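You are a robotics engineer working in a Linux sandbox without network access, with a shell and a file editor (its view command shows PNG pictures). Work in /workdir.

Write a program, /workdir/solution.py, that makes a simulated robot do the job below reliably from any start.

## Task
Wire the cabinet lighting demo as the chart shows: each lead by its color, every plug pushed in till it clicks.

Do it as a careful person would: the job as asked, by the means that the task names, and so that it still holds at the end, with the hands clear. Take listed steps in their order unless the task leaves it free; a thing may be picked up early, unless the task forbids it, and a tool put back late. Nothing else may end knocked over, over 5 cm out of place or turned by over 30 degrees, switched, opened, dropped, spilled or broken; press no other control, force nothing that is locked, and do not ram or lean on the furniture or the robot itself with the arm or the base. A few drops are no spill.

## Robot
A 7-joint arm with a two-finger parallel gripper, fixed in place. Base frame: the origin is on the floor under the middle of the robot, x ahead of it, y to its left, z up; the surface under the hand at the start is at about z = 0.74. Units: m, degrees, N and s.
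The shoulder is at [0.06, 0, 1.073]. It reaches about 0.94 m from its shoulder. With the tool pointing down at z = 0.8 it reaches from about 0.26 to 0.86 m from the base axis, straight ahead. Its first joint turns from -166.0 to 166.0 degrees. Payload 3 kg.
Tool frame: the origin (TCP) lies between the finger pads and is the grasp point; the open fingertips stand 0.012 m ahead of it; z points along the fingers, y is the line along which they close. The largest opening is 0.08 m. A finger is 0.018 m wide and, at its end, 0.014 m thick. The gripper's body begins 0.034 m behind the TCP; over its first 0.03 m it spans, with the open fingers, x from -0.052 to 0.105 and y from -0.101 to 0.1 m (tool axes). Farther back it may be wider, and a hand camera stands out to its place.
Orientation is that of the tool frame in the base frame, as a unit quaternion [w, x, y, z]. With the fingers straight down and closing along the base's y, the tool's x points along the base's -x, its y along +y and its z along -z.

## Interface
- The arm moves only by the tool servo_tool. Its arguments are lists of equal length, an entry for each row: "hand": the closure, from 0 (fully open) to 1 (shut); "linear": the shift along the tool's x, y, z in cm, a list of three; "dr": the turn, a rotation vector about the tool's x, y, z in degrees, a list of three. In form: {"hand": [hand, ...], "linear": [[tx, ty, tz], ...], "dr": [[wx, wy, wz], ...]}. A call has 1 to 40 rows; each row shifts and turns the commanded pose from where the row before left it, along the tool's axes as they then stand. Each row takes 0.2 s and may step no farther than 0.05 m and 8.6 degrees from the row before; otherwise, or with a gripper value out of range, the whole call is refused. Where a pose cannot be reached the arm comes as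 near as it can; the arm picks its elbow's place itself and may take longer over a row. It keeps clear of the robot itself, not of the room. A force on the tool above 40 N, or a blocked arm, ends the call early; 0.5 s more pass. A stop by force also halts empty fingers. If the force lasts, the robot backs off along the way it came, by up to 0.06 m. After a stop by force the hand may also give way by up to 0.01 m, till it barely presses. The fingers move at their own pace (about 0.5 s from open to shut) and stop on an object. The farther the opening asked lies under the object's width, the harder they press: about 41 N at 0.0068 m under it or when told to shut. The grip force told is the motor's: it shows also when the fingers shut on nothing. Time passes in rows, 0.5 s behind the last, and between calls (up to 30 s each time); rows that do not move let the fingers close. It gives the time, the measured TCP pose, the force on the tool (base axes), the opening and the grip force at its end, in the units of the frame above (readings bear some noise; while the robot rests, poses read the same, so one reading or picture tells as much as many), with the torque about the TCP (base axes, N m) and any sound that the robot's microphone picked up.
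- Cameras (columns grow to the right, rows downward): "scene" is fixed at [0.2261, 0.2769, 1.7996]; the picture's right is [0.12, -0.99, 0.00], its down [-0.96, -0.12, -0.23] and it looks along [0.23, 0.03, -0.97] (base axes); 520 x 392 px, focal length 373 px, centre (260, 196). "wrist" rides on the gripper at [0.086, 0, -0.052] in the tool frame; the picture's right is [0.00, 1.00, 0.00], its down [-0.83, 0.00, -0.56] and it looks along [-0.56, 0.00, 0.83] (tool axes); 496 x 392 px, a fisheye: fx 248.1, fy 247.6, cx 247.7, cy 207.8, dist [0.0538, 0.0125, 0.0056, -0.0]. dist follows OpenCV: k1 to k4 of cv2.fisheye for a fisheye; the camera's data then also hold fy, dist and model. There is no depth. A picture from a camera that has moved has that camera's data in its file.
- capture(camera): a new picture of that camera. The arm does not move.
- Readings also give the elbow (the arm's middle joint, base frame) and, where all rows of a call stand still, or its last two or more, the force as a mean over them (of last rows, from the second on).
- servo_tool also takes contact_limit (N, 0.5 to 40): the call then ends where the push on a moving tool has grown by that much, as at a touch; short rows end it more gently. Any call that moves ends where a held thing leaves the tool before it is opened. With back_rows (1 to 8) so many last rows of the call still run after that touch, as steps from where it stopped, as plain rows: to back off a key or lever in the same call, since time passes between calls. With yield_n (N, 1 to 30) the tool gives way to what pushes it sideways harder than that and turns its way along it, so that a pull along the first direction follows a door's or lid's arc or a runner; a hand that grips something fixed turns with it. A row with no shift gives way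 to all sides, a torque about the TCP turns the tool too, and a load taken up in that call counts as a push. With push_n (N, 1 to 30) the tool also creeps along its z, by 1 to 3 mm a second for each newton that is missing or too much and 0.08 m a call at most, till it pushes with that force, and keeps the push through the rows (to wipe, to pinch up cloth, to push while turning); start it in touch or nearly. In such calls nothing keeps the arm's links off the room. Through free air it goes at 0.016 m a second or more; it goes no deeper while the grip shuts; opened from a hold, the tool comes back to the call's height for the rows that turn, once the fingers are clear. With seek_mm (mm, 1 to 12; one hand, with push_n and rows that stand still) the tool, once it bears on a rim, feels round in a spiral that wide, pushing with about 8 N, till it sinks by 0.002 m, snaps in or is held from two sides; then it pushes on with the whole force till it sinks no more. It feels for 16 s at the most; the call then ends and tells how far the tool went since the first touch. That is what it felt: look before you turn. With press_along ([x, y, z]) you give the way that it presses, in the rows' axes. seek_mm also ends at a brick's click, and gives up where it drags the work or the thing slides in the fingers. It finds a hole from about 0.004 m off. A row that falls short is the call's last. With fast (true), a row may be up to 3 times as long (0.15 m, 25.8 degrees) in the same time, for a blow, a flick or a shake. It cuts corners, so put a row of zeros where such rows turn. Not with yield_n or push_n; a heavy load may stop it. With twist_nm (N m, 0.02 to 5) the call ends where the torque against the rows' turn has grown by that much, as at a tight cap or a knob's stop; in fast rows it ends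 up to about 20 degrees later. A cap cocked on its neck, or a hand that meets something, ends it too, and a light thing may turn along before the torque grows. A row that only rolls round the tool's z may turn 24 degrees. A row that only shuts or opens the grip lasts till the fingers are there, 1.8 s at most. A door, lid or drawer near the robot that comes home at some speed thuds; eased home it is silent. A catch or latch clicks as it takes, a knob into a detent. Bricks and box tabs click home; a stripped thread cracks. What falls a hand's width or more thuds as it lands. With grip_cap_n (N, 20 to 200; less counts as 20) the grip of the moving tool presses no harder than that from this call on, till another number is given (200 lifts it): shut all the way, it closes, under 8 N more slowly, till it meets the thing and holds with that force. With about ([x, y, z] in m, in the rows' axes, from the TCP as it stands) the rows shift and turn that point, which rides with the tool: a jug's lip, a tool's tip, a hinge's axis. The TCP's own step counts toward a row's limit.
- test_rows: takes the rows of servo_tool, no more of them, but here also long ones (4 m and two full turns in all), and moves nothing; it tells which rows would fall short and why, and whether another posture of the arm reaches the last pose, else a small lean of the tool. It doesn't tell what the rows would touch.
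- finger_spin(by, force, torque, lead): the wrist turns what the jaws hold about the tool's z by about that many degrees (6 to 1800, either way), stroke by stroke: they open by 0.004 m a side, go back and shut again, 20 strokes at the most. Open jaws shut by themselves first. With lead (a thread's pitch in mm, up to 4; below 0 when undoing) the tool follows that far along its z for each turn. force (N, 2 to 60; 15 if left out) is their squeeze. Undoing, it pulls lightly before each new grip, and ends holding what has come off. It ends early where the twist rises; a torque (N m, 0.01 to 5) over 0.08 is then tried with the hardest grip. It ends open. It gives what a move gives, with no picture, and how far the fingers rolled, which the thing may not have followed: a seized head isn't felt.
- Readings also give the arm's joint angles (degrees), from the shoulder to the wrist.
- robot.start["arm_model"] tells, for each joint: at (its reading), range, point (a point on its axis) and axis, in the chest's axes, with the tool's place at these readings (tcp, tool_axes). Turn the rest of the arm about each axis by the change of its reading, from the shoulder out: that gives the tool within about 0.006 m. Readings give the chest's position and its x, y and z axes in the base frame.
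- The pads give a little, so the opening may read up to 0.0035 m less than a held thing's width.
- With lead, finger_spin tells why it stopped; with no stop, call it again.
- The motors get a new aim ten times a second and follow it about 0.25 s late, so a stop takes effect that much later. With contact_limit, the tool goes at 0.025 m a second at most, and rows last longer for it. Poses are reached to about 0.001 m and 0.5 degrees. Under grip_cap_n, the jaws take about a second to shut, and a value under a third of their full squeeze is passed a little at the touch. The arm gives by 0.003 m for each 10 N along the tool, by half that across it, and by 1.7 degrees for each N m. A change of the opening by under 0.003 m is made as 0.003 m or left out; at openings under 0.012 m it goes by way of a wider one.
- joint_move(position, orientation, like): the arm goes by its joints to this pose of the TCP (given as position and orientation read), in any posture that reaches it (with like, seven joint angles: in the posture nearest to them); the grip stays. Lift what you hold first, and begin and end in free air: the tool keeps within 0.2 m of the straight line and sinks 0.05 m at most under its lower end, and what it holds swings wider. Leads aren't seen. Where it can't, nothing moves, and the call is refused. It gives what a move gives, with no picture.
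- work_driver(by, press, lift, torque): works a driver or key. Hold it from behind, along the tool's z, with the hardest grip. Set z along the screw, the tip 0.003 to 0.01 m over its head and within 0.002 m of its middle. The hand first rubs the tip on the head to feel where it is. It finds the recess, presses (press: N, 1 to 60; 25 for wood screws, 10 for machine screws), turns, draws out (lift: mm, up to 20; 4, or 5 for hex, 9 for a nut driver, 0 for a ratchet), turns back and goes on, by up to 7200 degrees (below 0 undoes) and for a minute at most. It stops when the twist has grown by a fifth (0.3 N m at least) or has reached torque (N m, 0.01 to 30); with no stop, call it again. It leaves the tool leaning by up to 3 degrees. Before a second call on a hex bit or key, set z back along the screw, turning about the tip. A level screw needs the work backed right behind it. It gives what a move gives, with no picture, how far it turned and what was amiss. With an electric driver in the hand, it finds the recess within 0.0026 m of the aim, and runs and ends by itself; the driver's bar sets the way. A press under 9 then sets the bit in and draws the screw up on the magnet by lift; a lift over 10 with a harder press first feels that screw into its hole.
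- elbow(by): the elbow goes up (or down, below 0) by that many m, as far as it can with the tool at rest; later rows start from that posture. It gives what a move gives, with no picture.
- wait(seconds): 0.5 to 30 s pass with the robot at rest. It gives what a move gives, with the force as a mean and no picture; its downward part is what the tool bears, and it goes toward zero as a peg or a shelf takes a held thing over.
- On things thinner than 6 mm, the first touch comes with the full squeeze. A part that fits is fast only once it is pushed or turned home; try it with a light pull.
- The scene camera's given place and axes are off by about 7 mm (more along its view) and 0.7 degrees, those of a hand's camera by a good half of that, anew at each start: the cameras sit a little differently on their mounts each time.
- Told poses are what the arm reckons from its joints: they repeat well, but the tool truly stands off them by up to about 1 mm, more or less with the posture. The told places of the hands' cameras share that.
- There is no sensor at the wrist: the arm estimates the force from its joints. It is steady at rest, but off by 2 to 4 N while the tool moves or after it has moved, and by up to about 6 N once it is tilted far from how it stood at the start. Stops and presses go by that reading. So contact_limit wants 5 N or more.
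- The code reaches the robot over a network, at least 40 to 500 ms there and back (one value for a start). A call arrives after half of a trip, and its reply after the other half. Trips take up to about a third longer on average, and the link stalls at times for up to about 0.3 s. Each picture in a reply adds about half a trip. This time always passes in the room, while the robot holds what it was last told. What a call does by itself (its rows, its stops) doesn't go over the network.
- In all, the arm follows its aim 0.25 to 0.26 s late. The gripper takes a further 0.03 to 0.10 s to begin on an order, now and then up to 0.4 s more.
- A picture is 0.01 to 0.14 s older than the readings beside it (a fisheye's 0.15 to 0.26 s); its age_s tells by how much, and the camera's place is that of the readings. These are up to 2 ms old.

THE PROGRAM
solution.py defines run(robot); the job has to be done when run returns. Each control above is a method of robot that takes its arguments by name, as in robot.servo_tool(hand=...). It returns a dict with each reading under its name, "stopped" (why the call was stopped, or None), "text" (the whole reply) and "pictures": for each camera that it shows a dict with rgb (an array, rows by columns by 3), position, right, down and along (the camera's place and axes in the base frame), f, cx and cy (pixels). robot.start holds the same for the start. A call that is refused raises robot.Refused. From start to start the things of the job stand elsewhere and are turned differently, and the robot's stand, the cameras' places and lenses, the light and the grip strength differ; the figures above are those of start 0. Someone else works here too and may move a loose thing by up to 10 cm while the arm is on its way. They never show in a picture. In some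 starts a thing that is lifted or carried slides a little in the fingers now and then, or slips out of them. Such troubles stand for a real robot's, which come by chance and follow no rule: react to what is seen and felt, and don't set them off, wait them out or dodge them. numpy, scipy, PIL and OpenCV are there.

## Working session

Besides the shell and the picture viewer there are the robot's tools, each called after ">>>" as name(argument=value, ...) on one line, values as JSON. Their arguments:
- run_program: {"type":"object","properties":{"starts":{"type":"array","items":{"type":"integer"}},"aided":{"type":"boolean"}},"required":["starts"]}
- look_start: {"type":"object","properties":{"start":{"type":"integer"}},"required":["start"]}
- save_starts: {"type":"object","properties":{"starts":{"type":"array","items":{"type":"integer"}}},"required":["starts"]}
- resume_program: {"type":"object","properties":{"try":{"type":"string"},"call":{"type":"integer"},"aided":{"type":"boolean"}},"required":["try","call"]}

Start 0 reads:
clock: 0.0
position: [0.4861, 0.04, 1.0941]
orientation: [0.0, 0.0, 1.0, 0.0]
force: [0.0, 0.0, 0.0]
ft_torque: [0.0, 0.0, 0.0]
grip_width: 0.08
finger_force: 0.0
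joint angles: [4.6, -21.8, 0.7, 138.1, 0.3, 63.8, 5.1]
elbow: [0.019, -0.0019, 1.3972]
chest position: [-0.0001, -0.0001, 1.0729]
chest axes: [[1.0, 0.0, 0.0], [0.0, 1.0, 0.0], [0.0, 0.0, 1.0]]
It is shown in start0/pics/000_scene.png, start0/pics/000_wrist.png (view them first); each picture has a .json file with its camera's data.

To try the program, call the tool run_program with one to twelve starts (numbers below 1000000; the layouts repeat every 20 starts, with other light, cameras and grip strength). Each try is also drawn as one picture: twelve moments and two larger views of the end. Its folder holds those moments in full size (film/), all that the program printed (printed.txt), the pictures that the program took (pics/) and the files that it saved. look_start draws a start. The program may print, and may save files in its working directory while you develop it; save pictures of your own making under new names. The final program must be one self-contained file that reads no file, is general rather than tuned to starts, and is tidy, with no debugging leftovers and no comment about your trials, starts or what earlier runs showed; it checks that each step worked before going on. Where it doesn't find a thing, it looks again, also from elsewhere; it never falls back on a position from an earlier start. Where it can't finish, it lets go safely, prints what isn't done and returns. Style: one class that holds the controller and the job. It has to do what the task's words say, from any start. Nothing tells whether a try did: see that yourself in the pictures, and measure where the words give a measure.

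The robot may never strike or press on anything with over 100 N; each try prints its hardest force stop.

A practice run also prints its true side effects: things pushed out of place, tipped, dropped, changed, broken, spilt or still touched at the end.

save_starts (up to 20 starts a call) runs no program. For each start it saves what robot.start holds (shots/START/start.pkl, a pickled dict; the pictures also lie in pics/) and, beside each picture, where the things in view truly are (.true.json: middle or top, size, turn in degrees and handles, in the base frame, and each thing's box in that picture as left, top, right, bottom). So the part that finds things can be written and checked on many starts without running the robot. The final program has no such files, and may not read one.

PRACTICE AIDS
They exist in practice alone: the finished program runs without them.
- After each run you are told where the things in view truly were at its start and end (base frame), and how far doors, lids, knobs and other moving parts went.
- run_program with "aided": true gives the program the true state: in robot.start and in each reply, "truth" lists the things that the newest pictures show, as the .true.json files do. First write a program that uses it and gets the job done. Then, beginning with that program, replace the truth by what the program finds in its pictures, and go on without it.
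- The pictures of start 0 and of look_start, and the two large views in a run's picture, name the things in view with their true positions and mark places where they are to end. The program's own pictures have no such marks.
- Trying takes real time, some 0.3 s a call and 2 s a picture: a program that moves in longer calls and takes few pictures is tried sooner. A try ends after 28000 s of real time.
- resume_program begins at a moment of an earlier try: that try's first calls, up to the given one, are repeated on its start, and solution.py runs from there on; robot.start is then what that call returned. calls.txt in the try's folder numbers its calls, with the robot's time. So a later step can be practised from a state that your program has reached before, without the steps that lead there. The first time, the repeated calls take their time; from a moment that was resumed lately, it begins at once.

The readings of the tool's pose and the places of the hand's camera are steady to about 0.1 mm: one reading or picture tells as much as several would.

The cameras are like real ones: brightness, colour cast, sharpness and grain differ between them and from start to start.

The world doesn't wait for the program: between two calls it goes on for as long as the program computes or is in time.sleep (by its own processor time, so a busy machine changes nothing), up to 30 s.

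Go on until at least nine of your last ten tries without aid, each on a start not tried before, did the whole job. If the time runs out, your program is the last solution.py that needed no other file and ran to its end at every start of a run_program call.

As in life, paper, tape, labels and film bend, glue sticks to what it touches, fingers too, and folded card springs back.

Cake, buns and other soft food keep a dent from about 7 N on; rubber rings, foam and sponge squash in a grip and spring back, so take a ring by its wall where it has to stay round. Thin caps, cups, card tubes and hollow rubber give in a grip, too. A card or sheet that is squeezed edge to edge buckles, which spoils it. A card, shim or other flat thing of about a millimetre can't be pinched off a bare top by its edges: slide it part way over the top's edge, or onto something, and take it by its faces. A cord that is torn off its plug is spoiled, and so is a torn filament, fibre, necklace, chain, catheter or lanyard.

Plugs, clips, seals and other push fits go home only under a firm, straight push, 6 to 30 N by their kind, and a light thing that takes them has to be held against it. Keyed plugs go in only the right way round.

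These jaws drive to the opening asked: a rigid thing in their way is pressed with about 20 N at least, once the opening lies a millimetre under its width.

View /workdir/start0/pics/000_scene.png

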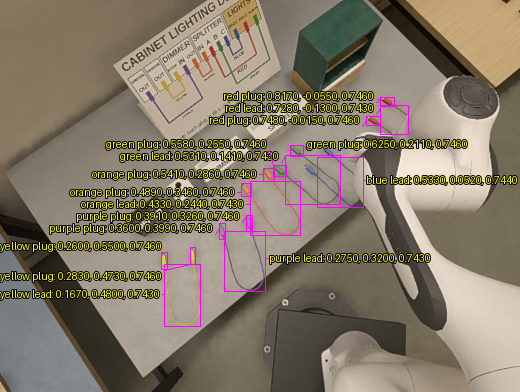

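View /workdir/start0/pics/000_wrist.png

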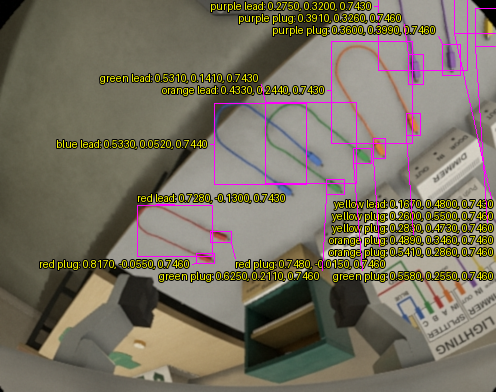

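```bash
cd /workdir; find . -type f | head -50; cat start0/pics/*.json; nproc; python3 -c "import cv2, scipy, numpy; print(cv2.__version__, scipy.__version__, numpy.__version__)"
```

```text
./start0/pics/000_scene.png
./start0/pics/000_wrist.json
./start0/pics/000_scene.json
./start0/pics/000_wrist.png
{"position": [0.2261, 0.2769, 1.7996], "right": [0.1198, -0.9928, 0.0], "down": [-0.965, -0.1164, -0.2349], "along": [0.2332, 0.0281, -0.972], "f": 373.2, "cx": 260.0, "cy": 196.0, "age_s": 0.095}{"position": [0.3992, 0.0393, 1.1458], "right": [-0.0018, 1.0, -0.0011], "down": [0.8266, 0.0022, 0.5627], "along": [0.5627, 0.0001, -0.8266], "f": 248.1, "cx": 247.7, "cy": 207.8, "fy": 247.6, "dist": [0.0538, 0.0125, 0.0056, -0.0], "model": "fisheye", "age_s": 0.262}2
4.12.0 1.16.1 2.3.5
```

>>> save_starts(starts=[0,1,2,3,4,5,6,7,8,9,10,11,12,13,14,15,16,17,18,19])

```text
shots/0: start.pkl, pics/000_scene.true.json, pics/000_wrist.true.json
shots/1: start.pkl, pics/000_scene.true.json, pics/000_wrist.true.json
shots/2: start.pkl, pics/000_scene.true.json, pics/000_wrist.true.json
shots/3: start.pkl, pics/000_scene.true.json, pics/000_wrist.true.json
shots/4: start.pkl, pics/000_scene.true.json, pics/000_wrist.true.json
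shots/5: start.pkl, pics/000_scene.true.json, pics/000_wrist.true.json
shots/6: start.pkl, pics/000_scene.true.json, pics/000_wrist.true.json
shots/7: start.pkl, pics/000_scene.true.json, pics/000_wrist.true.json
shots/8: start.pkl, pics/000_scene.true.json, pics/000_wrist.true.json
shots/9: start.pkl, pics/000_scene.true.json, pics/000_wrist.true.json
shots/10: start.pkl, pics/000_scene.true.json, pics/000_wrist.true.json
shots/11: start.pkl, pics/000_scene.true.json, pics/000_wrist.true.json
shots/12: start.pkl, pics/000_scene.true.json, pics/000_wrist.true.json
shots/13: start.pkl, pics/000_scene.true.json, pics/000_wrist.true.json
shots/14: start.pkl, pics/000_scene.true.json, pics/000_wrist.true.json
shots/15: start.pkl, pics/000_scene.true.json, pics/000_wrist.true.json
shots/16: start.pkl, pics/000_scene.true.json, pics/000_wrist.true.json
shots/17: start.pkl, pics/000_scene.true.json, pics/000_wrist.true.json
shots/18: start.pkl, pics/000_scene.true.json, pics/000_wrist.true.json
shots/19: start.pkl, pics/000_scene.true.json, pics/000_wrist.true.json
```

```bash
cd /workdir; ls -R shots/0; cat shots/0/pics/000_scene.true.json; python3 -c "
import pickle
s=pickle.load(open('shots/0/start.pkl','rb'))
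for k,v in s.items():
    if k!='pictures': print(k,':',v)
print({c:{k:(v if k!='rgb' else v.shape) for k,v in p.items()} for c,p in s['pictures'].items()})
"
mkdir -p dev; python3 -c "
import cv2,numpy as np
for g in range(5):
    rows=[]
    for r in range(2):
        rows.append(np.hstack([cv2.resize(cv2.imread(f'shots/{g*4+r*2+c}/pics/000_scene.png'),None,fx=1.7,fy=1.7,interpolation=cv2.INTER_CUBIC) for c in range(2)]))
    cv2.imwrite(f'dev/scenes{g}.png',np.vstack(rows))
cv2.imwrite('dev/s0.png',cv2.resize(cv2.imread('shots/0/pics/000_scene.png'),None,fx=3,fy=3,interpolation=cv2.INTER_CUBIC))
cv2.imwrite('dev/w0.png',cv2.resize(cv2.imread('shots/0/pics/000_wrist.png'),None,fx=3,fy=3,interpolation=cv2.INTER_CUBIC))
"
```

```text
shots/0:
pics
start.pkl

shots/0/pics:
000_scene.json
000_scene.png
000_scene.true.json
000_wrist.json
000_wrist.png
000_wrist.true.json
{"time_s": 0.0, "things": [{"name": "purple lead", "centre": [0.275, 0.32, 0.743], "corners": [[0.231, 0.271, 0.742], [0.371, 0.317, 0.746], [0.34, 0.391, 0.746], [0.21, 0.321, 0.742]], "top_z": 0.746, "box": [224, 231, 265, 291]}, {"name": "purple plug", "centre": [0.36, 0.399, 0.746], "size": [0.012, 0.012, 0.048], "yaw": -67.0, "tilt": 90, "foot_top_z": [0.74, 0.752], "box": [219, 223, 225, 239]}, {"name": "purple plug", "centre": [0.391, 0.326, 0.746], "size": [0.012, 0.012, 0.048], "yaw": -67.0, "tilt": 90, "foot_top_z": [0.74, 0.752], "box": [246, 215, 252, 231]}, {"name": "yellow lead", "centre": [0.167, 0.48, 0.743], "corners": [[0.117, 0.437, 0.742], [0.262, 0.467, 0.746], [0.24, 0.543, 0.746], [0.102, 0.489, 0.742]], "top_z": 0.746, "box": [164, 264, 200, 326]}, {"name": "yellow plug", "centre": [0.26, 0.55, 0.746], "size": [0.012, 0.012, 0.048], "yaw": -74.0, "tilt": 90, "foot_top_z": [0.74, 0.752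], "box": [161, 252, 167, 269]}, {"name": "yellow plug", "centre": [0.283, 0.473, 0.746], "size": [0.012, 0.012, 0.048], "yaw": -74.0, "tilt": 90, "foot_top_z": [0.74, 0.752], "box": [190, 247, 195, 264]}, {"name": "orange lead", "centre": [0.433, 0.244, 0.743], "corners": [[0.406, 0.184, 0.742], [0.525, 0.272, 0.746], [0.472, 0.332, 0.746], [0.37, 0.225, 0.742]], "top_z": 0.746, "box": [250, 181, 300, 235]}, {"name": "orange plug", "centre": [0.489, 0.346, 0.746], "size": [0.012, 0.012, 0.048], "yaw": -49.0, "tilt": 90, "foot_top_z": [0.74, 0.752], "box": [241, 183, 251, 196]}, {"name": "orange plug", "centre": [0.541, 0.286, 0.746], "size": [0.012, 0.012, 0.048], "yaw": -49.0, "tilt": 90, "foot_top_z": [0.74, 0.752], "box": [263, 168, 274, 181]}, {"name": "red lead", "centre": [0.728, -0.13, 0.743], "corners": [[0.673, -0.16, 0.742], [0.726, -0.197, 0.742], [0.806, -0.074, 0.746], [0.737, -0.034, 0.746]], "top_z": 0.746, "box": [380, 105, 408, 134]}, {"name": "red plug", "centre": [0.748, -0.015, 0.746], "size": [0.012, 0.012, 0.048], "yaw": -30.0, "tilt": 90, "foot_top_z": [0.74, 0.752], "box": [366, 116, 380, 125]}, {"name": "red plug", "centre": [0.817, -0.055, 0.746], "size": [0.012, 0.012, 0.048], "yaw": -30.0, "tilt": 90, "foot_top_z": [0.74, 0.752], "box": [380, 97, 394, 106]}, {"name": "green lead", "centre": [0.531, 0.141, 0.743], "corners": [[0.474, 0.11, 0.742], [0.526, 0.075, 0.742], [0.613, 0.193, 0.746], [0.546, 0.237, 0.746]], "top_z": 0.746, "box": [285, 155, 340, 204]}, {"name": "green plug", "centre": [0.558, 0.255, 0.746], "size": [0.012, 0.012, 0.048], "yaw": -33.0, "tilt": 90, "foot_top_z": [0.74, 0.752], "box": [273, 165, 286, 176]}, {"name": "green plug", "centre": [0.625, 0.211, 0.746], "size": [0.012, 0.012, 0.048], "yaw": -33.0, "tilt": 90, "foot_top_z":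 [0.74, 0.752], "box": [290, 145, 303, 156]}, {"name": "blue lead", "centre": [0.533, 0.052, 0.744], "corners": [[0.474, 0.016, 0.743], [0.526, -0.01, 0.742], [0.618, 0.097, 0.746], [0.555, 0.146, 0.746]], "top_z": 0.746, "box": [317, 157, 363, 207]}]}stopped : None
text : clock: 0.0
position: [0.4861, 0.04, 1.0941]
orientation: [0.0, 0.0, 1.0, 0.0]
force: [0.0, 0.0, 0.0]
ft_torque: [0.0, 0.0, 0.0]
grip_width: 0.08
finger_force: 0.0
joint angles: [4.6, -21.8, 0.7, 138.1, 0.3, 63.8, 5.1]
elbow: [0.019, -0.0019, 1.3972]
chest position: [-0.0001, -0.0001, 1.0729]
chest axes: [[1.0, 0.0, 0.0], [0.0, 1.0, 0.0], [0.0, 0.0, 1.0]]
clock : 0.0
position : [0.4861, 0.04, 1.0941]
orientation : [0.0, 0.0, 1.0, 0.0]
force : [0.0, 0.0, 0.0]
ft_torque : [0.0, 0.0, 0.0]
grip_width : 0.08
finger_force : 0.0
joint angles : [4.6, -21.8, 0.7, 138.1, 0.3, 63.8, 5.1]
elbow : [0.019, -0.0019, 1.3972]
chest position : [-0.0001, -0.0001, 1.0729]
chest axes : [[1.0, 0.0, 0.0], [0.0, 1.0, 0.0], [0.0, 0.0, 1.0]]
arm_model : {'at': [4.57, -21.85, 0.75, 138.1, 0.31, 63.75, 5.1], 'range': [[-164.0, 164.0], [-99.0, 99.0], [-164.0, 164.0], [6.0, 174.0], [-164.0, 164.0], [-33.0, 179.0], [-209.0, 119.0]], 'point': [[0.06, 0.0, 0.0], [0.06, 0.0, 0.0], [-0.0572, -0.0094, 0.2933], [0.019, -0.0022, 0.324], [0.3983, 0.0323, 0.2281], [0.3983, 0.0323, 0.2281], [0.486, 0.0401, 0.1211]], 'axis': [[0.0, 0.0, 1.0], [-0.0796, 0.9968, 0.0], [-0.371, -0.0296, 0.9282], [-0.0917, 0.9958, -0.0049], [0.8933, 0.0801, -0.4423], [-0.0893, 0.996, 0.0], [0.0, 0.0, -1.0]], 'slides': [False, False, False, False, False, False, False], 'tcp': [0.486, 0.0401, 0.0211], 'tool_axes': [[-1.0, -0.0003, 0.0], [-0.0003, 1.0, 0.0], [0.0, 0.0, -1.0]]}
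{'scene': {'position': array([0.2261, 0.2769, 1.7996]), 'right': array([ 0.1198, -0.9928,  0.    ]), 'down': array([-0.965 , -0.1164, -0.2349]), 'along': array([ 0.2332,  0.0281, -0.972 ]), 'f': 373.2, 'cx': 260.0, 'cy': 196.0, 'age_s': 0.095, 'rgb': (392, 520, 3)}, 'wrist': {'position': array([0.3992, 0.0393, 1.1458]), 'right': array([-0.0018,  1.    , -0.0011]), 'down': array([0.8266, 0.0022, 0.5627]), 'along': array([ 5.627e-01,  1.000e-04, -8.266e-01]), 'f': 248.1, 'cx': 247.7, 'cy': 207.8, 'fy': 247.6, 'dist': array([ 0.0538,  0.0125,  0.0056, -0.    ]), 'model': 'fisheye', 'age_s': 0.262, 'rgb': (392, 496, 3)}}
```

View /workdir/dev/s0.png

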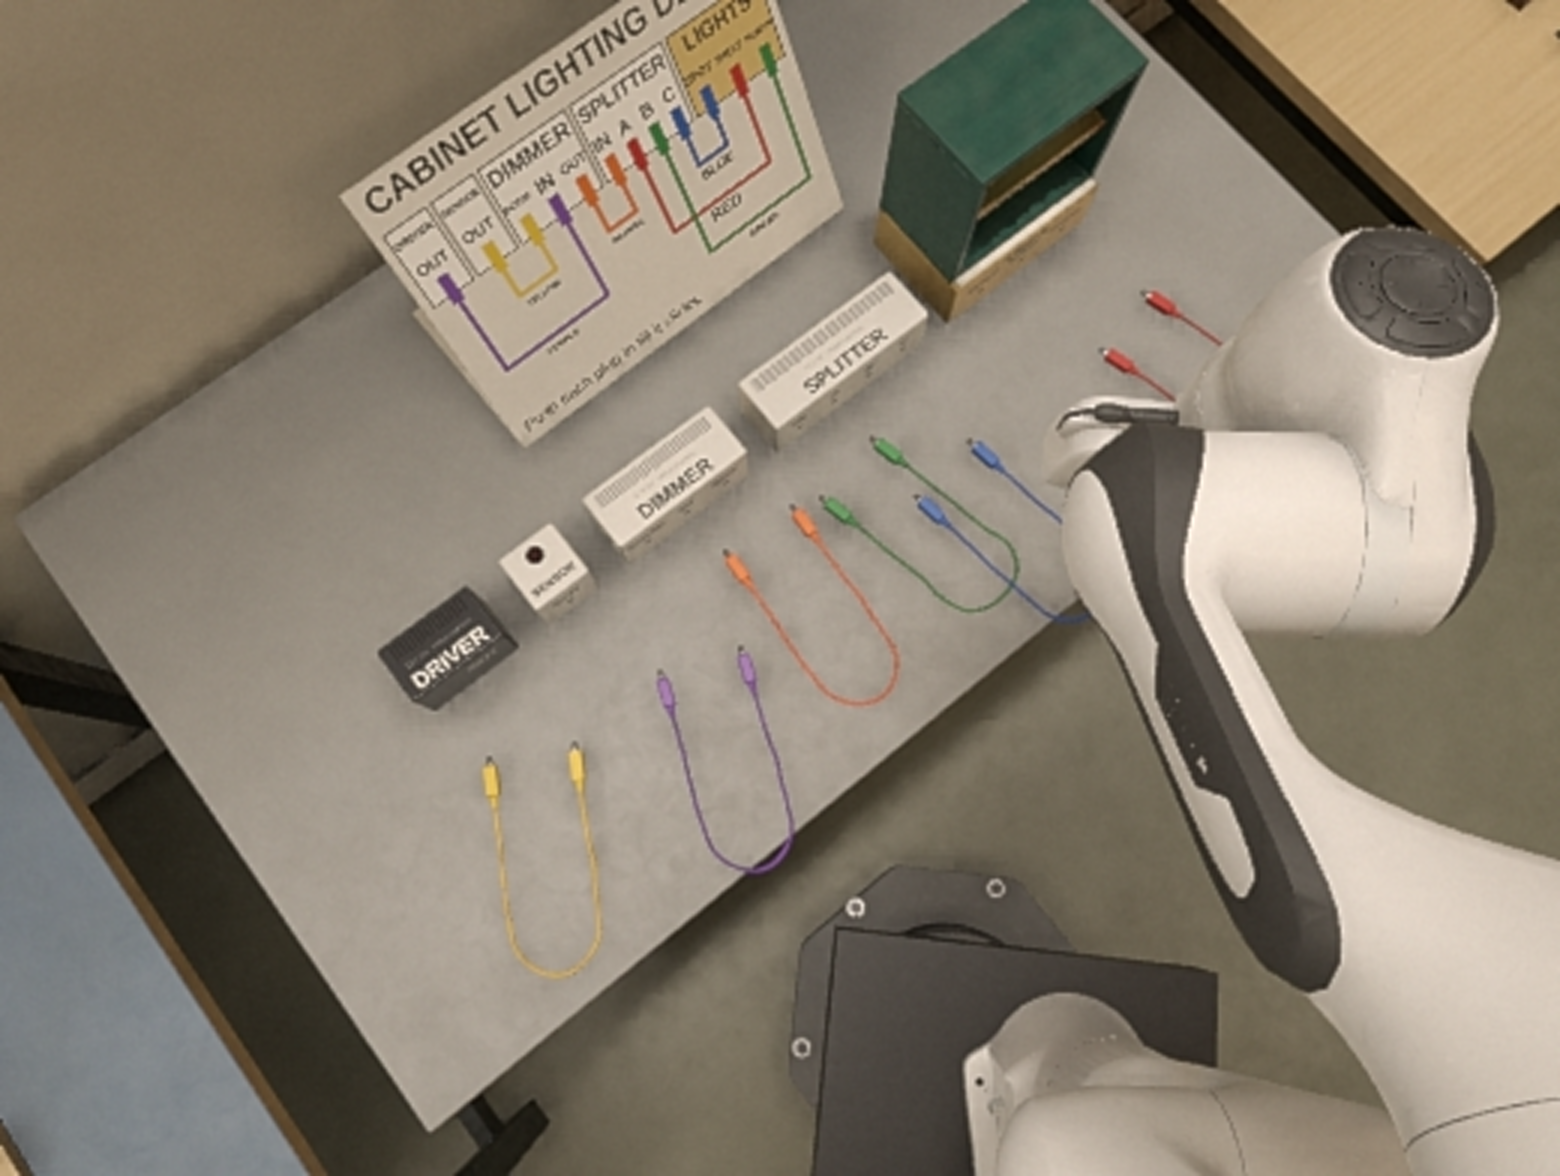

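View /workdir/dev/w0.png

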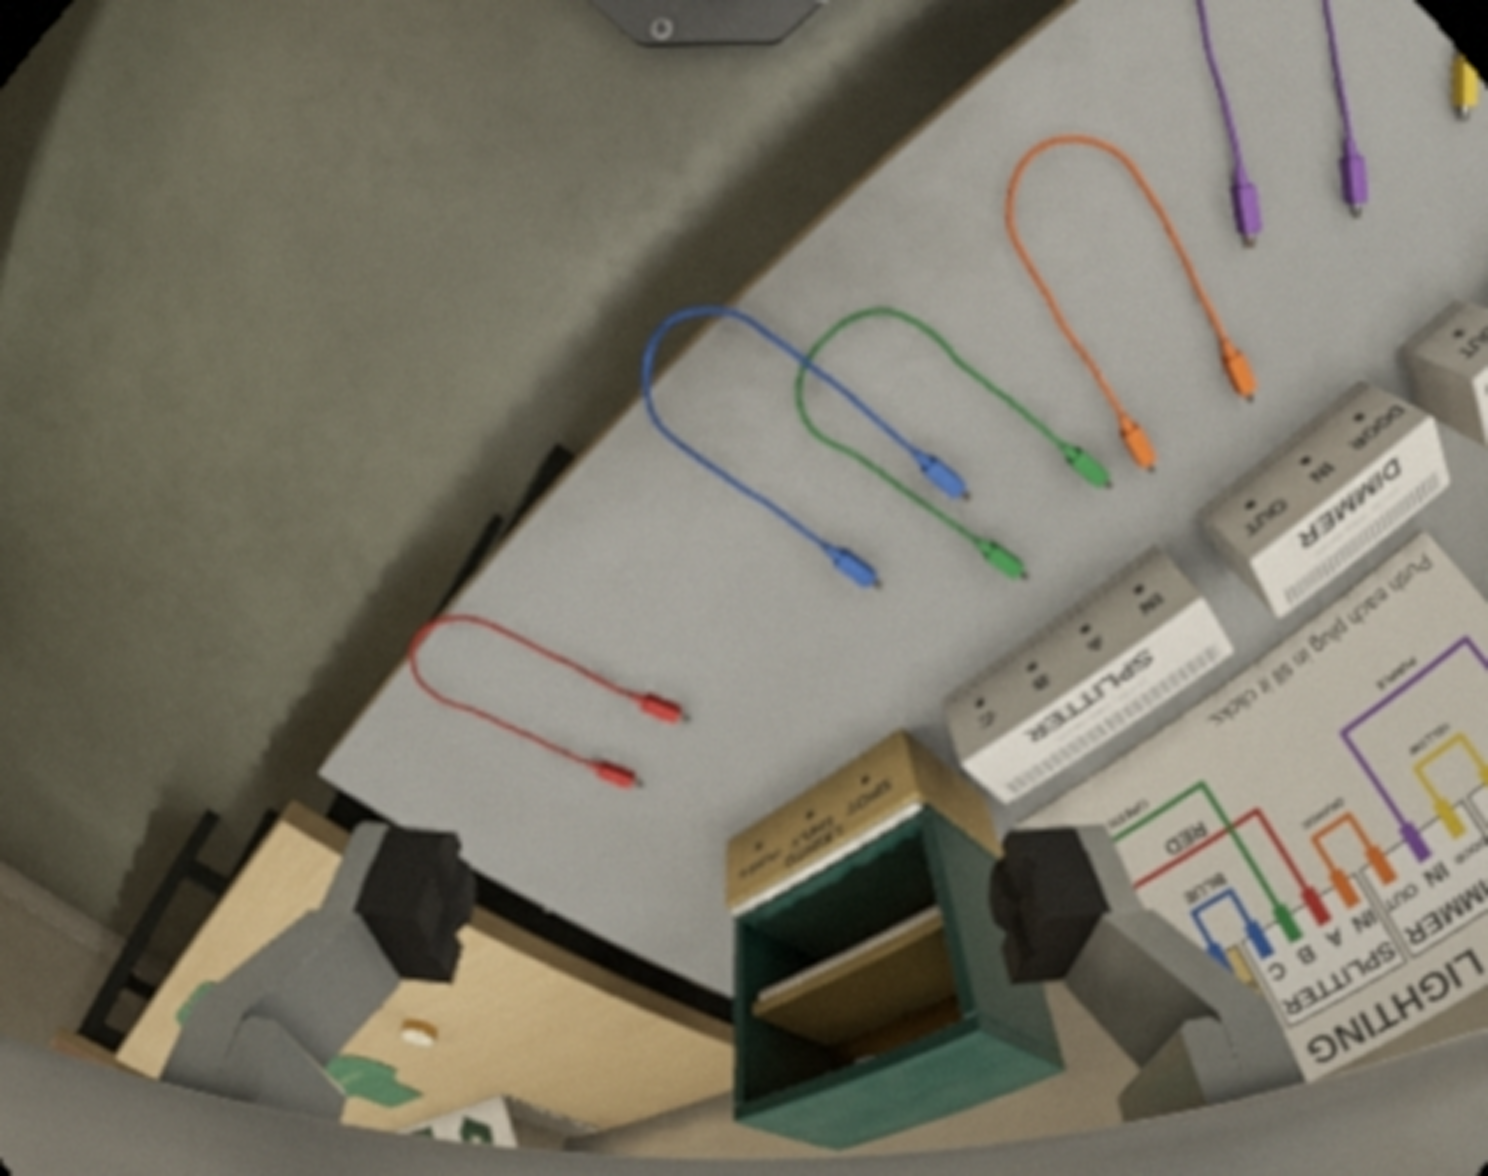

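View /workdir/dev/scenes0.png

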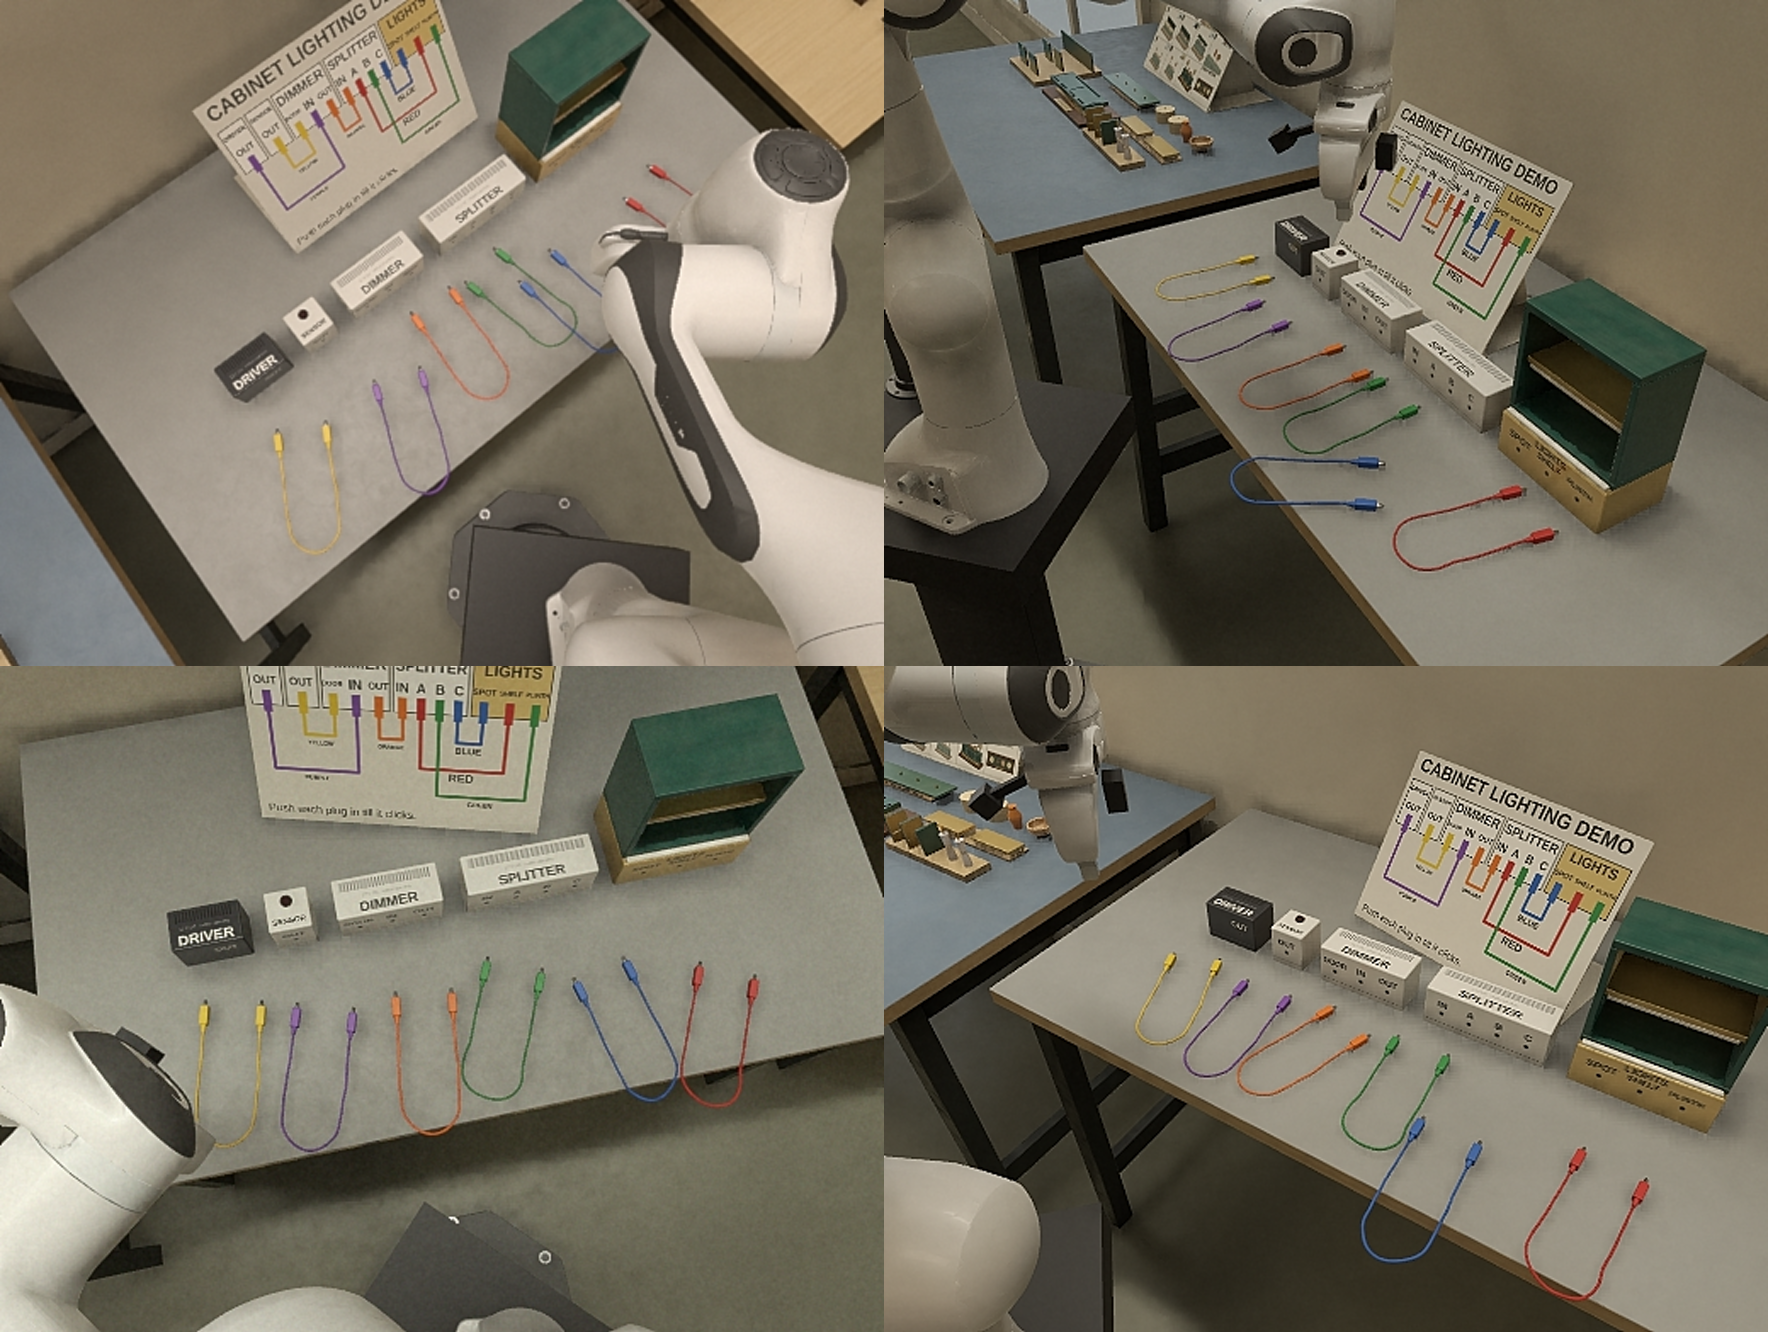

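View /workdir/dev/scenes1.png

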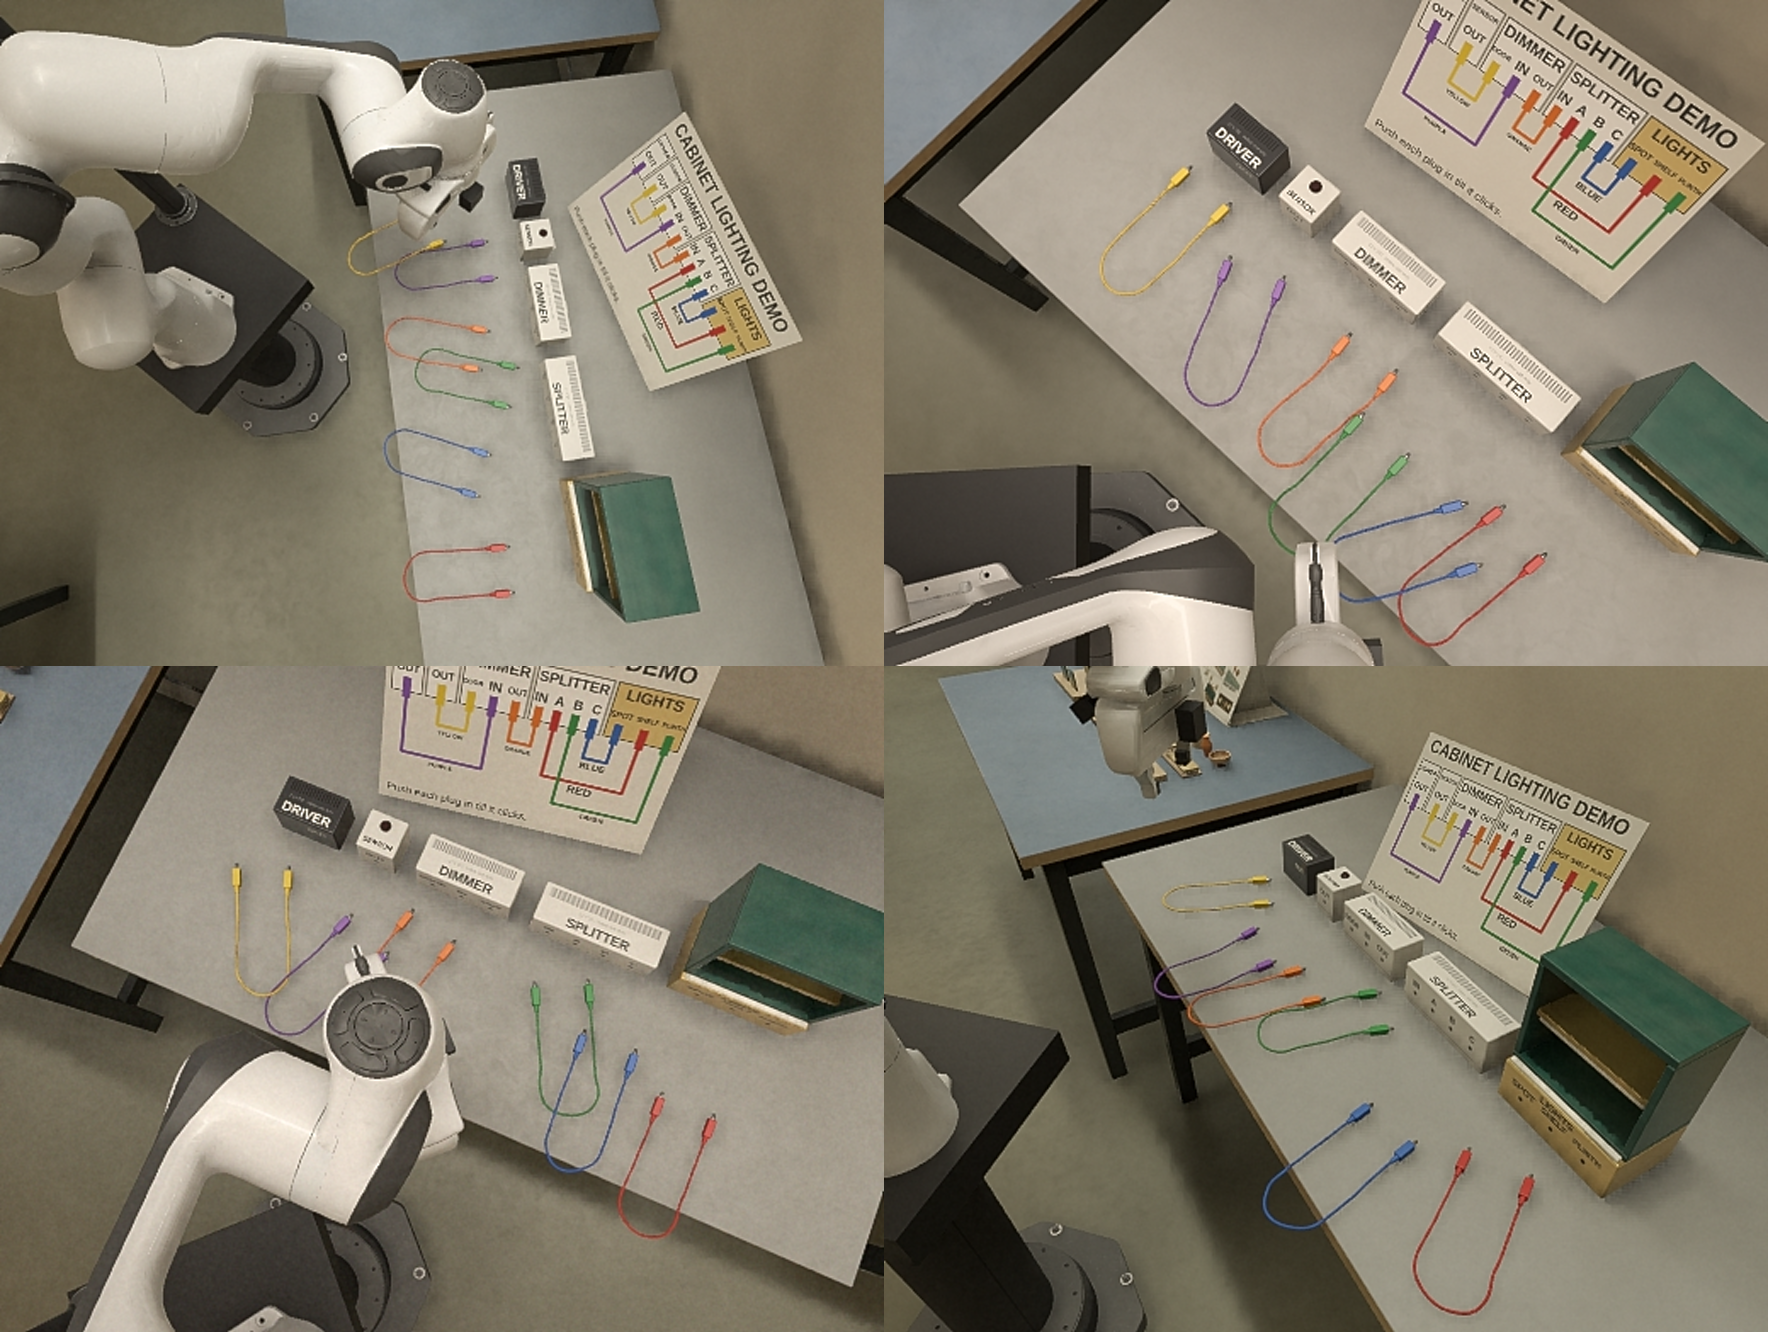

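View /workdir/dev/scenes2.png

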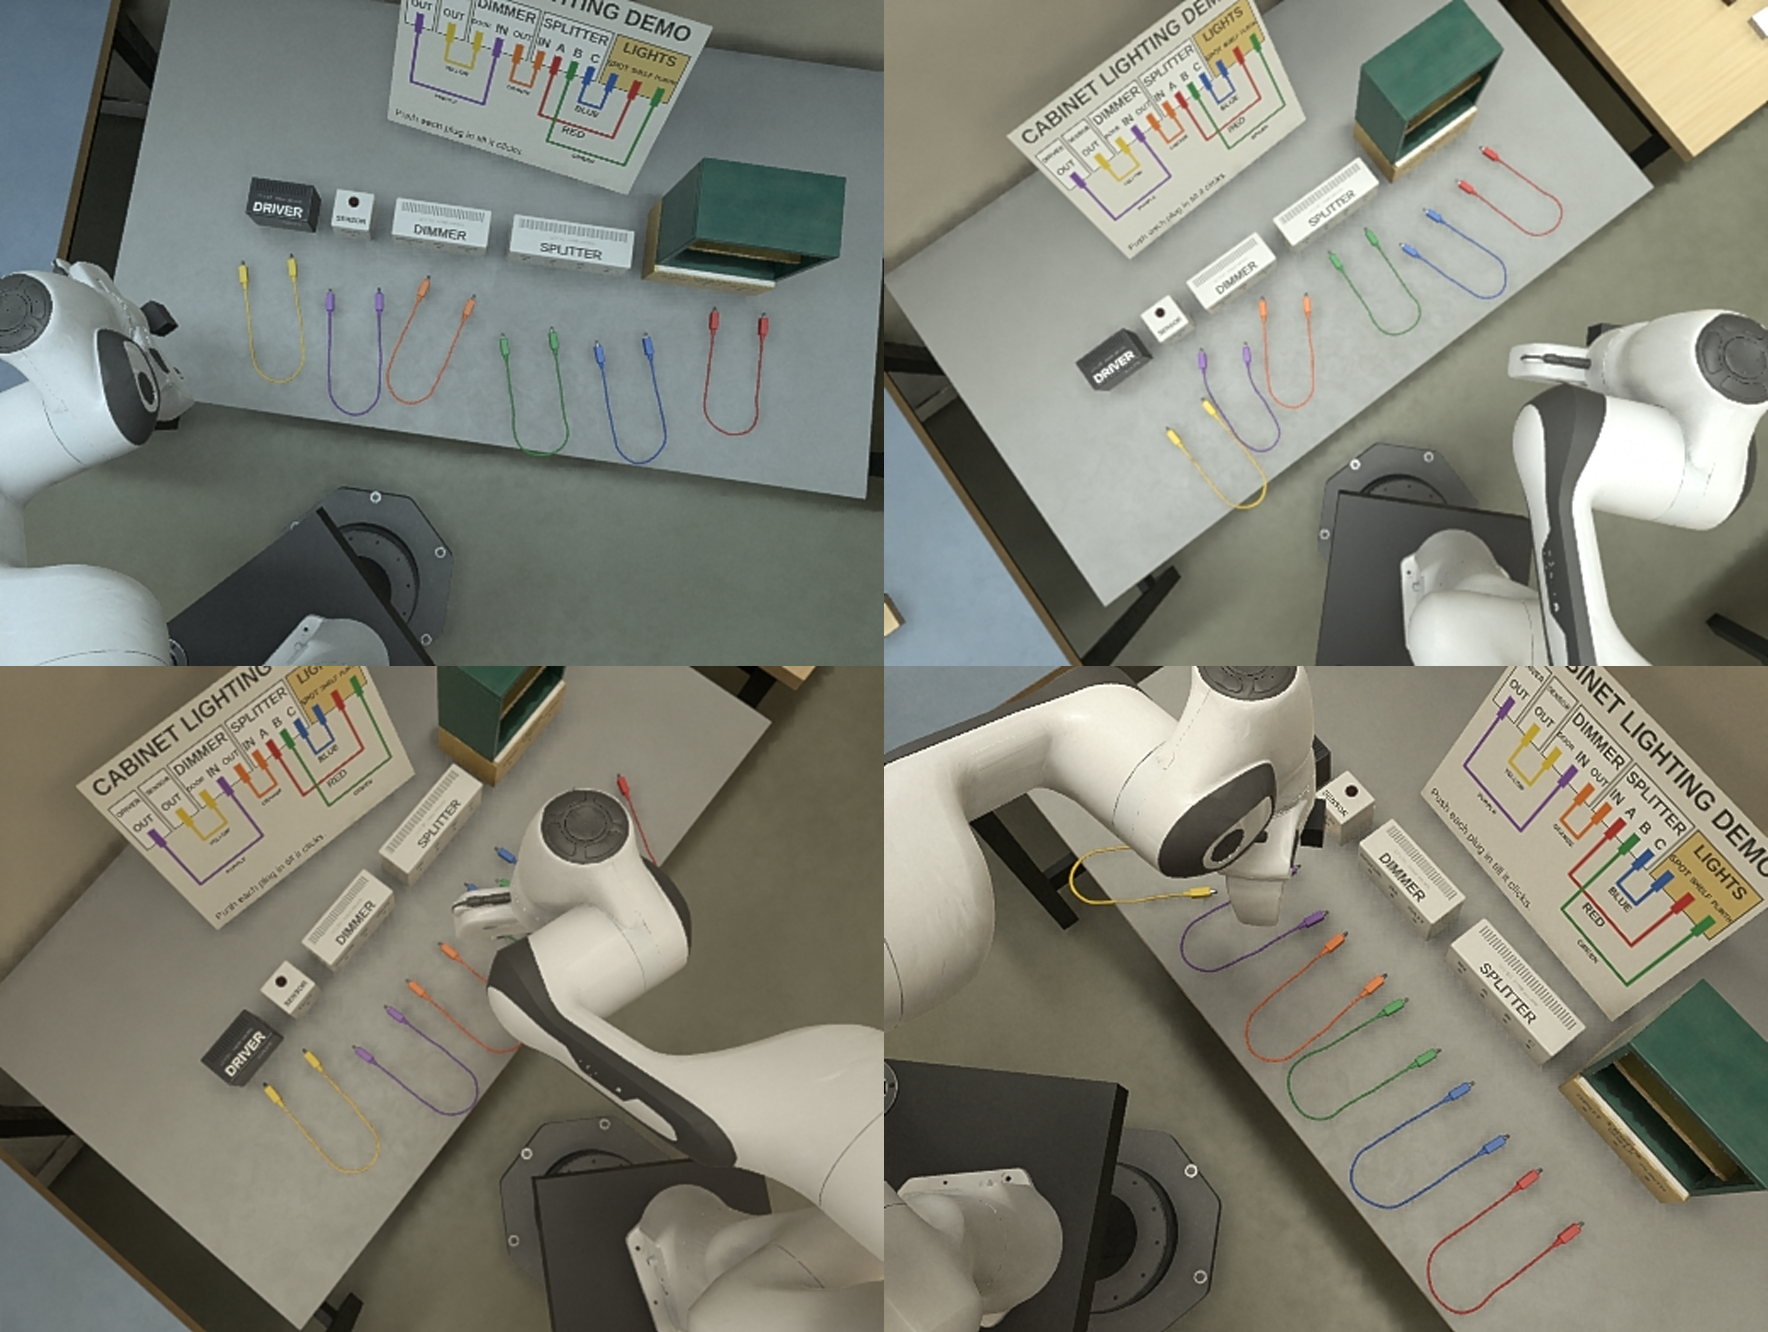

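```bash
cd /workdir; python3 -c "
import cv2,numpy as np,json,pickle
rows=[]
for r in range(3):
    rows.append(np.hstack([cv2.imread(f'shots/{min(19,12+r*3+c)}/pics/000_scene.png') for c in range(3)]))
cv2.imwrite('dev/scenes3.png',np.vstack(rows))
names=set()
for s in range(20):
    st=pickle.load(open(f'shots/{s}/start.pkl','rb'))
    T={}
    for c in ['scene','wrist']:
        for t in json.load(open(f'shots/{s}/pics/000_{c}.true.json'))['things']:
            names.add(t['name'])
            if 'plug' in t['name']: T[(t['name'],tuple(t['centre']))]=t['yaw']
    print(s,st['position'],st['orientation'],st['pictures']['scene']['position'],st['pictures']['scene']['f'], st['pictures']['wrist']['f'], st['arm_model']['point'][0],st['chest position'])
    print('   ',[(k[0][:2],k[1][:2],v) for k,v in T.items() if k[0][:2] in ('ye','re')], set(k[1][2] for k in T))
print(names)
"
```

```text
0 [0.4861, 0.04, 1.0941] [0.0, 0.0, 1.0, 0.0] [0.2261 0.2769 1.7996] 373.2 248.1 [0.06, 0.0, 0.0] [-0.0001, -0.0001, 1.0729]
    [('ye', (0.26, 0.55), -74.0), ('ye', (0.283, 0.473), -74.0), ('re', (0.748, -0.015), -30.0), ('re', (0.817, -0.055), -30.0)] {0.746}
1 [0.4727, 0.294, 1.0727] [0.0, 0.0, 1.0, 0.0] [ 0.6857 -0.7541  1.5841] 538.5 248.1 [0.06, 0.0, 0.0] [0.0001, -0.0002, 1.0729]
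    [('ye', (0.206, 0.644), -52.0), ('ye', (0.255, 0.581), -52.0), ('re', (0.725, 0.144), -57.0), ('re', (0.768, 0.077), -57.0)] {0.746}
2 [0.0915, 0.4886, 1.0845] [0.0, 0.0, 1.0, -0.001] [0.1643 0.1927 1.801 ] 448.6 248.1 [0.06, 0.0, 0.0] [0.0001, -0.0, 1.0731]
    [('ye', (0.204, 0.618), -57.0), ('ye', (0.248, 0.551), -57.0), ('re', (0.642, 0.059), -71.0), ('re', (0.669, -0.016), -71.0)] {0.746}
3 [0.2216, 0.4592, 1.0855] [0.0, 0.0, 1.0, 0.0] [ 0.3147 -0.3187  1.5145] 425.7 248.1 [0.06, 0.0, 0.0] [-0.0001, 0.0001, 1.0728]
    [('ye', (0.281, 0.655), -25.0), ('ye', (0.354, 0.621), -25.0), ('re', (0.753, 0.135), -50.0), ('re', (0.804, 0.074), -50.0)] {0.746}
4 [0.3626, 0.4262, 1.0134] [0.0, 0.0, 1.0, 0.0] [0.5846 0.1037 1.8239] 319.8 248.1 [0.06, 0.0, 0.0] [-0.0001, -0.0001, 1.073]
    [('ye', (0.252, 0.474), -23.0), ('ye', (0.33, 0.435), -29.0), ('re', (0.785, 0.026), -48.0), ('re', (0.838, -0.033), -48.0)] {0.746, 0.748}
5 [0.4847, 0.0219, 1.0347] [0.0, 0.0, 1.0, 0.0] [0.4955 0.1739 1.8216] 472.2 248.1 [0.06, 0.0, 0.0] [0.0, 0.0001, 1.073]
    [('ye', (0.308, 0.613), -46.0), ('ye', (0.363, 0.555), -46.0), ('re', (0.708, 0.123), -57.0), ('re', (0.757, 0.058), -54.0)] {0.746}
6 [0.3684, 0.3153, 1.0747] [0.0, -0.001, 1.0, 0.0] [0.3873 0.245  1.8289] 434.6 248.1 [0.06, 0.0, 0.0] [-0.0, -0.0003, 1.0729]
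    [('ye', (0.227, 0.703), -19.0), ('ye', (0.299, 0.67), -23.0), ('re', (0.684, 0.146), -45.0), ('re', (0.741, 0.09), -45.0)] {0.746}
7 [0.3363, 0.3589, 1.1066] [0.0, 0.0, 1.0, 0.0] [ 0.7344 -0.3553  1.4607] 395.9 248.1 [0.06, 0.0, 0.0] [0.0001, 0.0001, 1.073]
    [('ye', (0.322, 0.674), -69.0), ('ye', (0.351, 0.599), -69.0), ('re', (0.774, 0.142), -14.0), ('re', (0.852, 0.122), -14.0)] {0.746}
8 [0.1753, 0.5004, 1.0131] [0.0, 0.0, 1.0, 0.0] [0.4108 0.2225 1.8625] 409.9 248.1 [0.06, 0.0, 0.0] [0.0001, -0.0001, 1.073]
    [('ye', (0.29, 0.593), -29.0), ('ye', (0.36, 0.554), -29.0), ('re', (0.858, 0.074), -44.0), ('re', (0.916, 0.019), -44.0)] {0.746}
9 [0.3915, -0.0349, 1.1029] [0.0, 0.0, 1.0, 0.0] [0.3133 0.2735 1.8172] 355.3 248.1 [0.06, 0.0, 0.0] [-0.0004, 0.0, 1.0729]
    [('ye', (0.22, 0.519), -42.0), ('ye', (0.28, 0.466), -42.0), ('re', (0.749, 0.059), -28.0), ('re', (0.82, 0.021), -28.0)] {0.746}
10 [0.487, 0.2055, 1.0106] [0.0, 0.001, 1.0, 0.0] [0.2735 0.3422 1.7959] 389.1 248.1 [0.06, 0.0, 0.0] [-0.0001, -0.0001, 1.073]
    [('ye', (0.338, 0.604), -55.0), ('ye', (0.384, 0.538), -55.0), ('re', (0.766, 0.06), -78.0), ('re', (0.783, -0.018), -78.0)] {0.746}
11 [0.3632, 0.4255, 1.0367] [-0.001, 0.001, 1.0, -0.001] [0.4592 0.062  1.7848] 469.2 248.1 [0.06, 0.0, 0.0] [0.0, 0.0, 1.0729]
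    [('ye', (0.217, 0.57), -79.0), ('ye', (0.233, 0.492), -79.0), ('re', (0.701, 0.147), -48.0), ('re', (0.754, 0.087), -48.0)] {0.746}
12 [0.3514, 0.3413, 1.051] [0.0, 0.0, 1.0, 0.0] [ 0.6451 -0.103   1.7802] 354.7 248.1 [0.06, 0.0, 0.0] [-0.0001, -0.0, 1.0731]
    [('ye', (0.325, 0.565), -59.0), ('ye', (0.366, 0.497), -59.0), ('re', (0.776, 0.017), -20.0), ('re', (0.852, -0.01), -20.0)] {0.746}
13 [0.477, 0.0221, 1.1135] [0.001, 0.0, 1.0, 0.0] [-0.1233  0.4573  1.5642] 461.3 248.1 [0.06, 0.0, 0.0] [-0.0001, 0.0, 1.073]
    [('ye', (0.258, 0.447), -54.0), ('ye', (0.305, 0.383), -54.0), ('re', (0.745, -0.04), -63.0), ('re', (0.781, -0.111), -63.0)] {0.746}
14 [0.5398, 0.0671, 1.013] [-0.001, 0.001, 1.0, -0.001] [-0.8738  0.5788  1.9338] 538.5 248.1 [0.06, 0.0, 0.0] [-0.0003, 0.0001, 1.073]
    [('ye', (0.177, 0.501), -19.0), ('ye', (0.252, 0.475), -19.0), ('re', (0.78, 0.06), -46.0), ('re', (0.836, 0.002), -46.0)] {0.746}
15 [0.4449, -0.0102, 1.0632] [0.0, 0.0, 1.0, 0.0] [0.3013 0.4125 1.8255] 364.4 248.1 [0.06, 0.0, 0.0] [0.0, 0.0001, 1.0729]
    [('ye', (0.282, 0.586), -42.0), ('ye', (0.341, 0.532), -42.0), ('re', (0.821, 0.109), -71.0), ('re', (0.847, 0.033), -71.0)] {0.746}
16 [0.214, 0.3225, 1.0493] [0.0, 0.0, 1.0, 0.0] [0.3472 0.017  1.7861] 459.7 248.1 [0.06, 0.0, 0.0] [0.0001, -0.0001, 1.0729]
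    [('ye', (0.288, 0.601), -27.0), ('ye', (0.359, 0.564), -27.0), ('re', (0.799, 0.071), -16.0), ('re', (0.876, 0.05), -16.0)] {0.746}
17 [0.508, 0.2345, 1.1146] [0.0, 0.0, 1.0, 0.0] [0.0905 0.0395 2.0759] 538.5 248.1 [0.06, 0.0, 0.0] [-0.0003, 0.0001, 1.0732]
    [('ye', (0.231, 0.529), -43.0), ('ye', (0.289, 0.474), -43.0), ('re', (0.69, 0.134), -84.0), ('re', (0.699, 0.054), -83.0)] {0.746}
18 [0.3616, 0.3083, 1.0697] [0.0, 0.0, 1.0, 0.0] [0.6281 0.0206 1.8067] 358.9 248.1 [0.06, 0.0, 0.0] [-0.0, -0.0, 1.073]
    [('ye', (0.282, 0.552), -73.0), ('ye', (0.305, 0.475), -73.0), ('re', (0.757, 0.008), -48.0), ('re', (0.811, -0.052), -48.0)] {0.746}
19 [0.3966, 0.3887, 1.064] [-0.001, 0.0, 1.0, 0.0] [0.3822 0.0803 1.8458] 514.8 248.1 [0.06, 0.0, 0.0] [-0.0, -0.0001, 1.073]
    [('ye', (0.231, 0.46), -74.0), ('ye', (0.253, 0.383), -74.0), ('re', (0.786, 0.024), -16.0), ('re', (0.863, 0.003), -15.0)] {0.746}
{'orange lead', 'red lead', 'orange plug', 'red plug', 'green plug', 'blue lead', 'yellow lead', 'green lead', 'yellow plug', 'purple lead', 'purple plug'}
```

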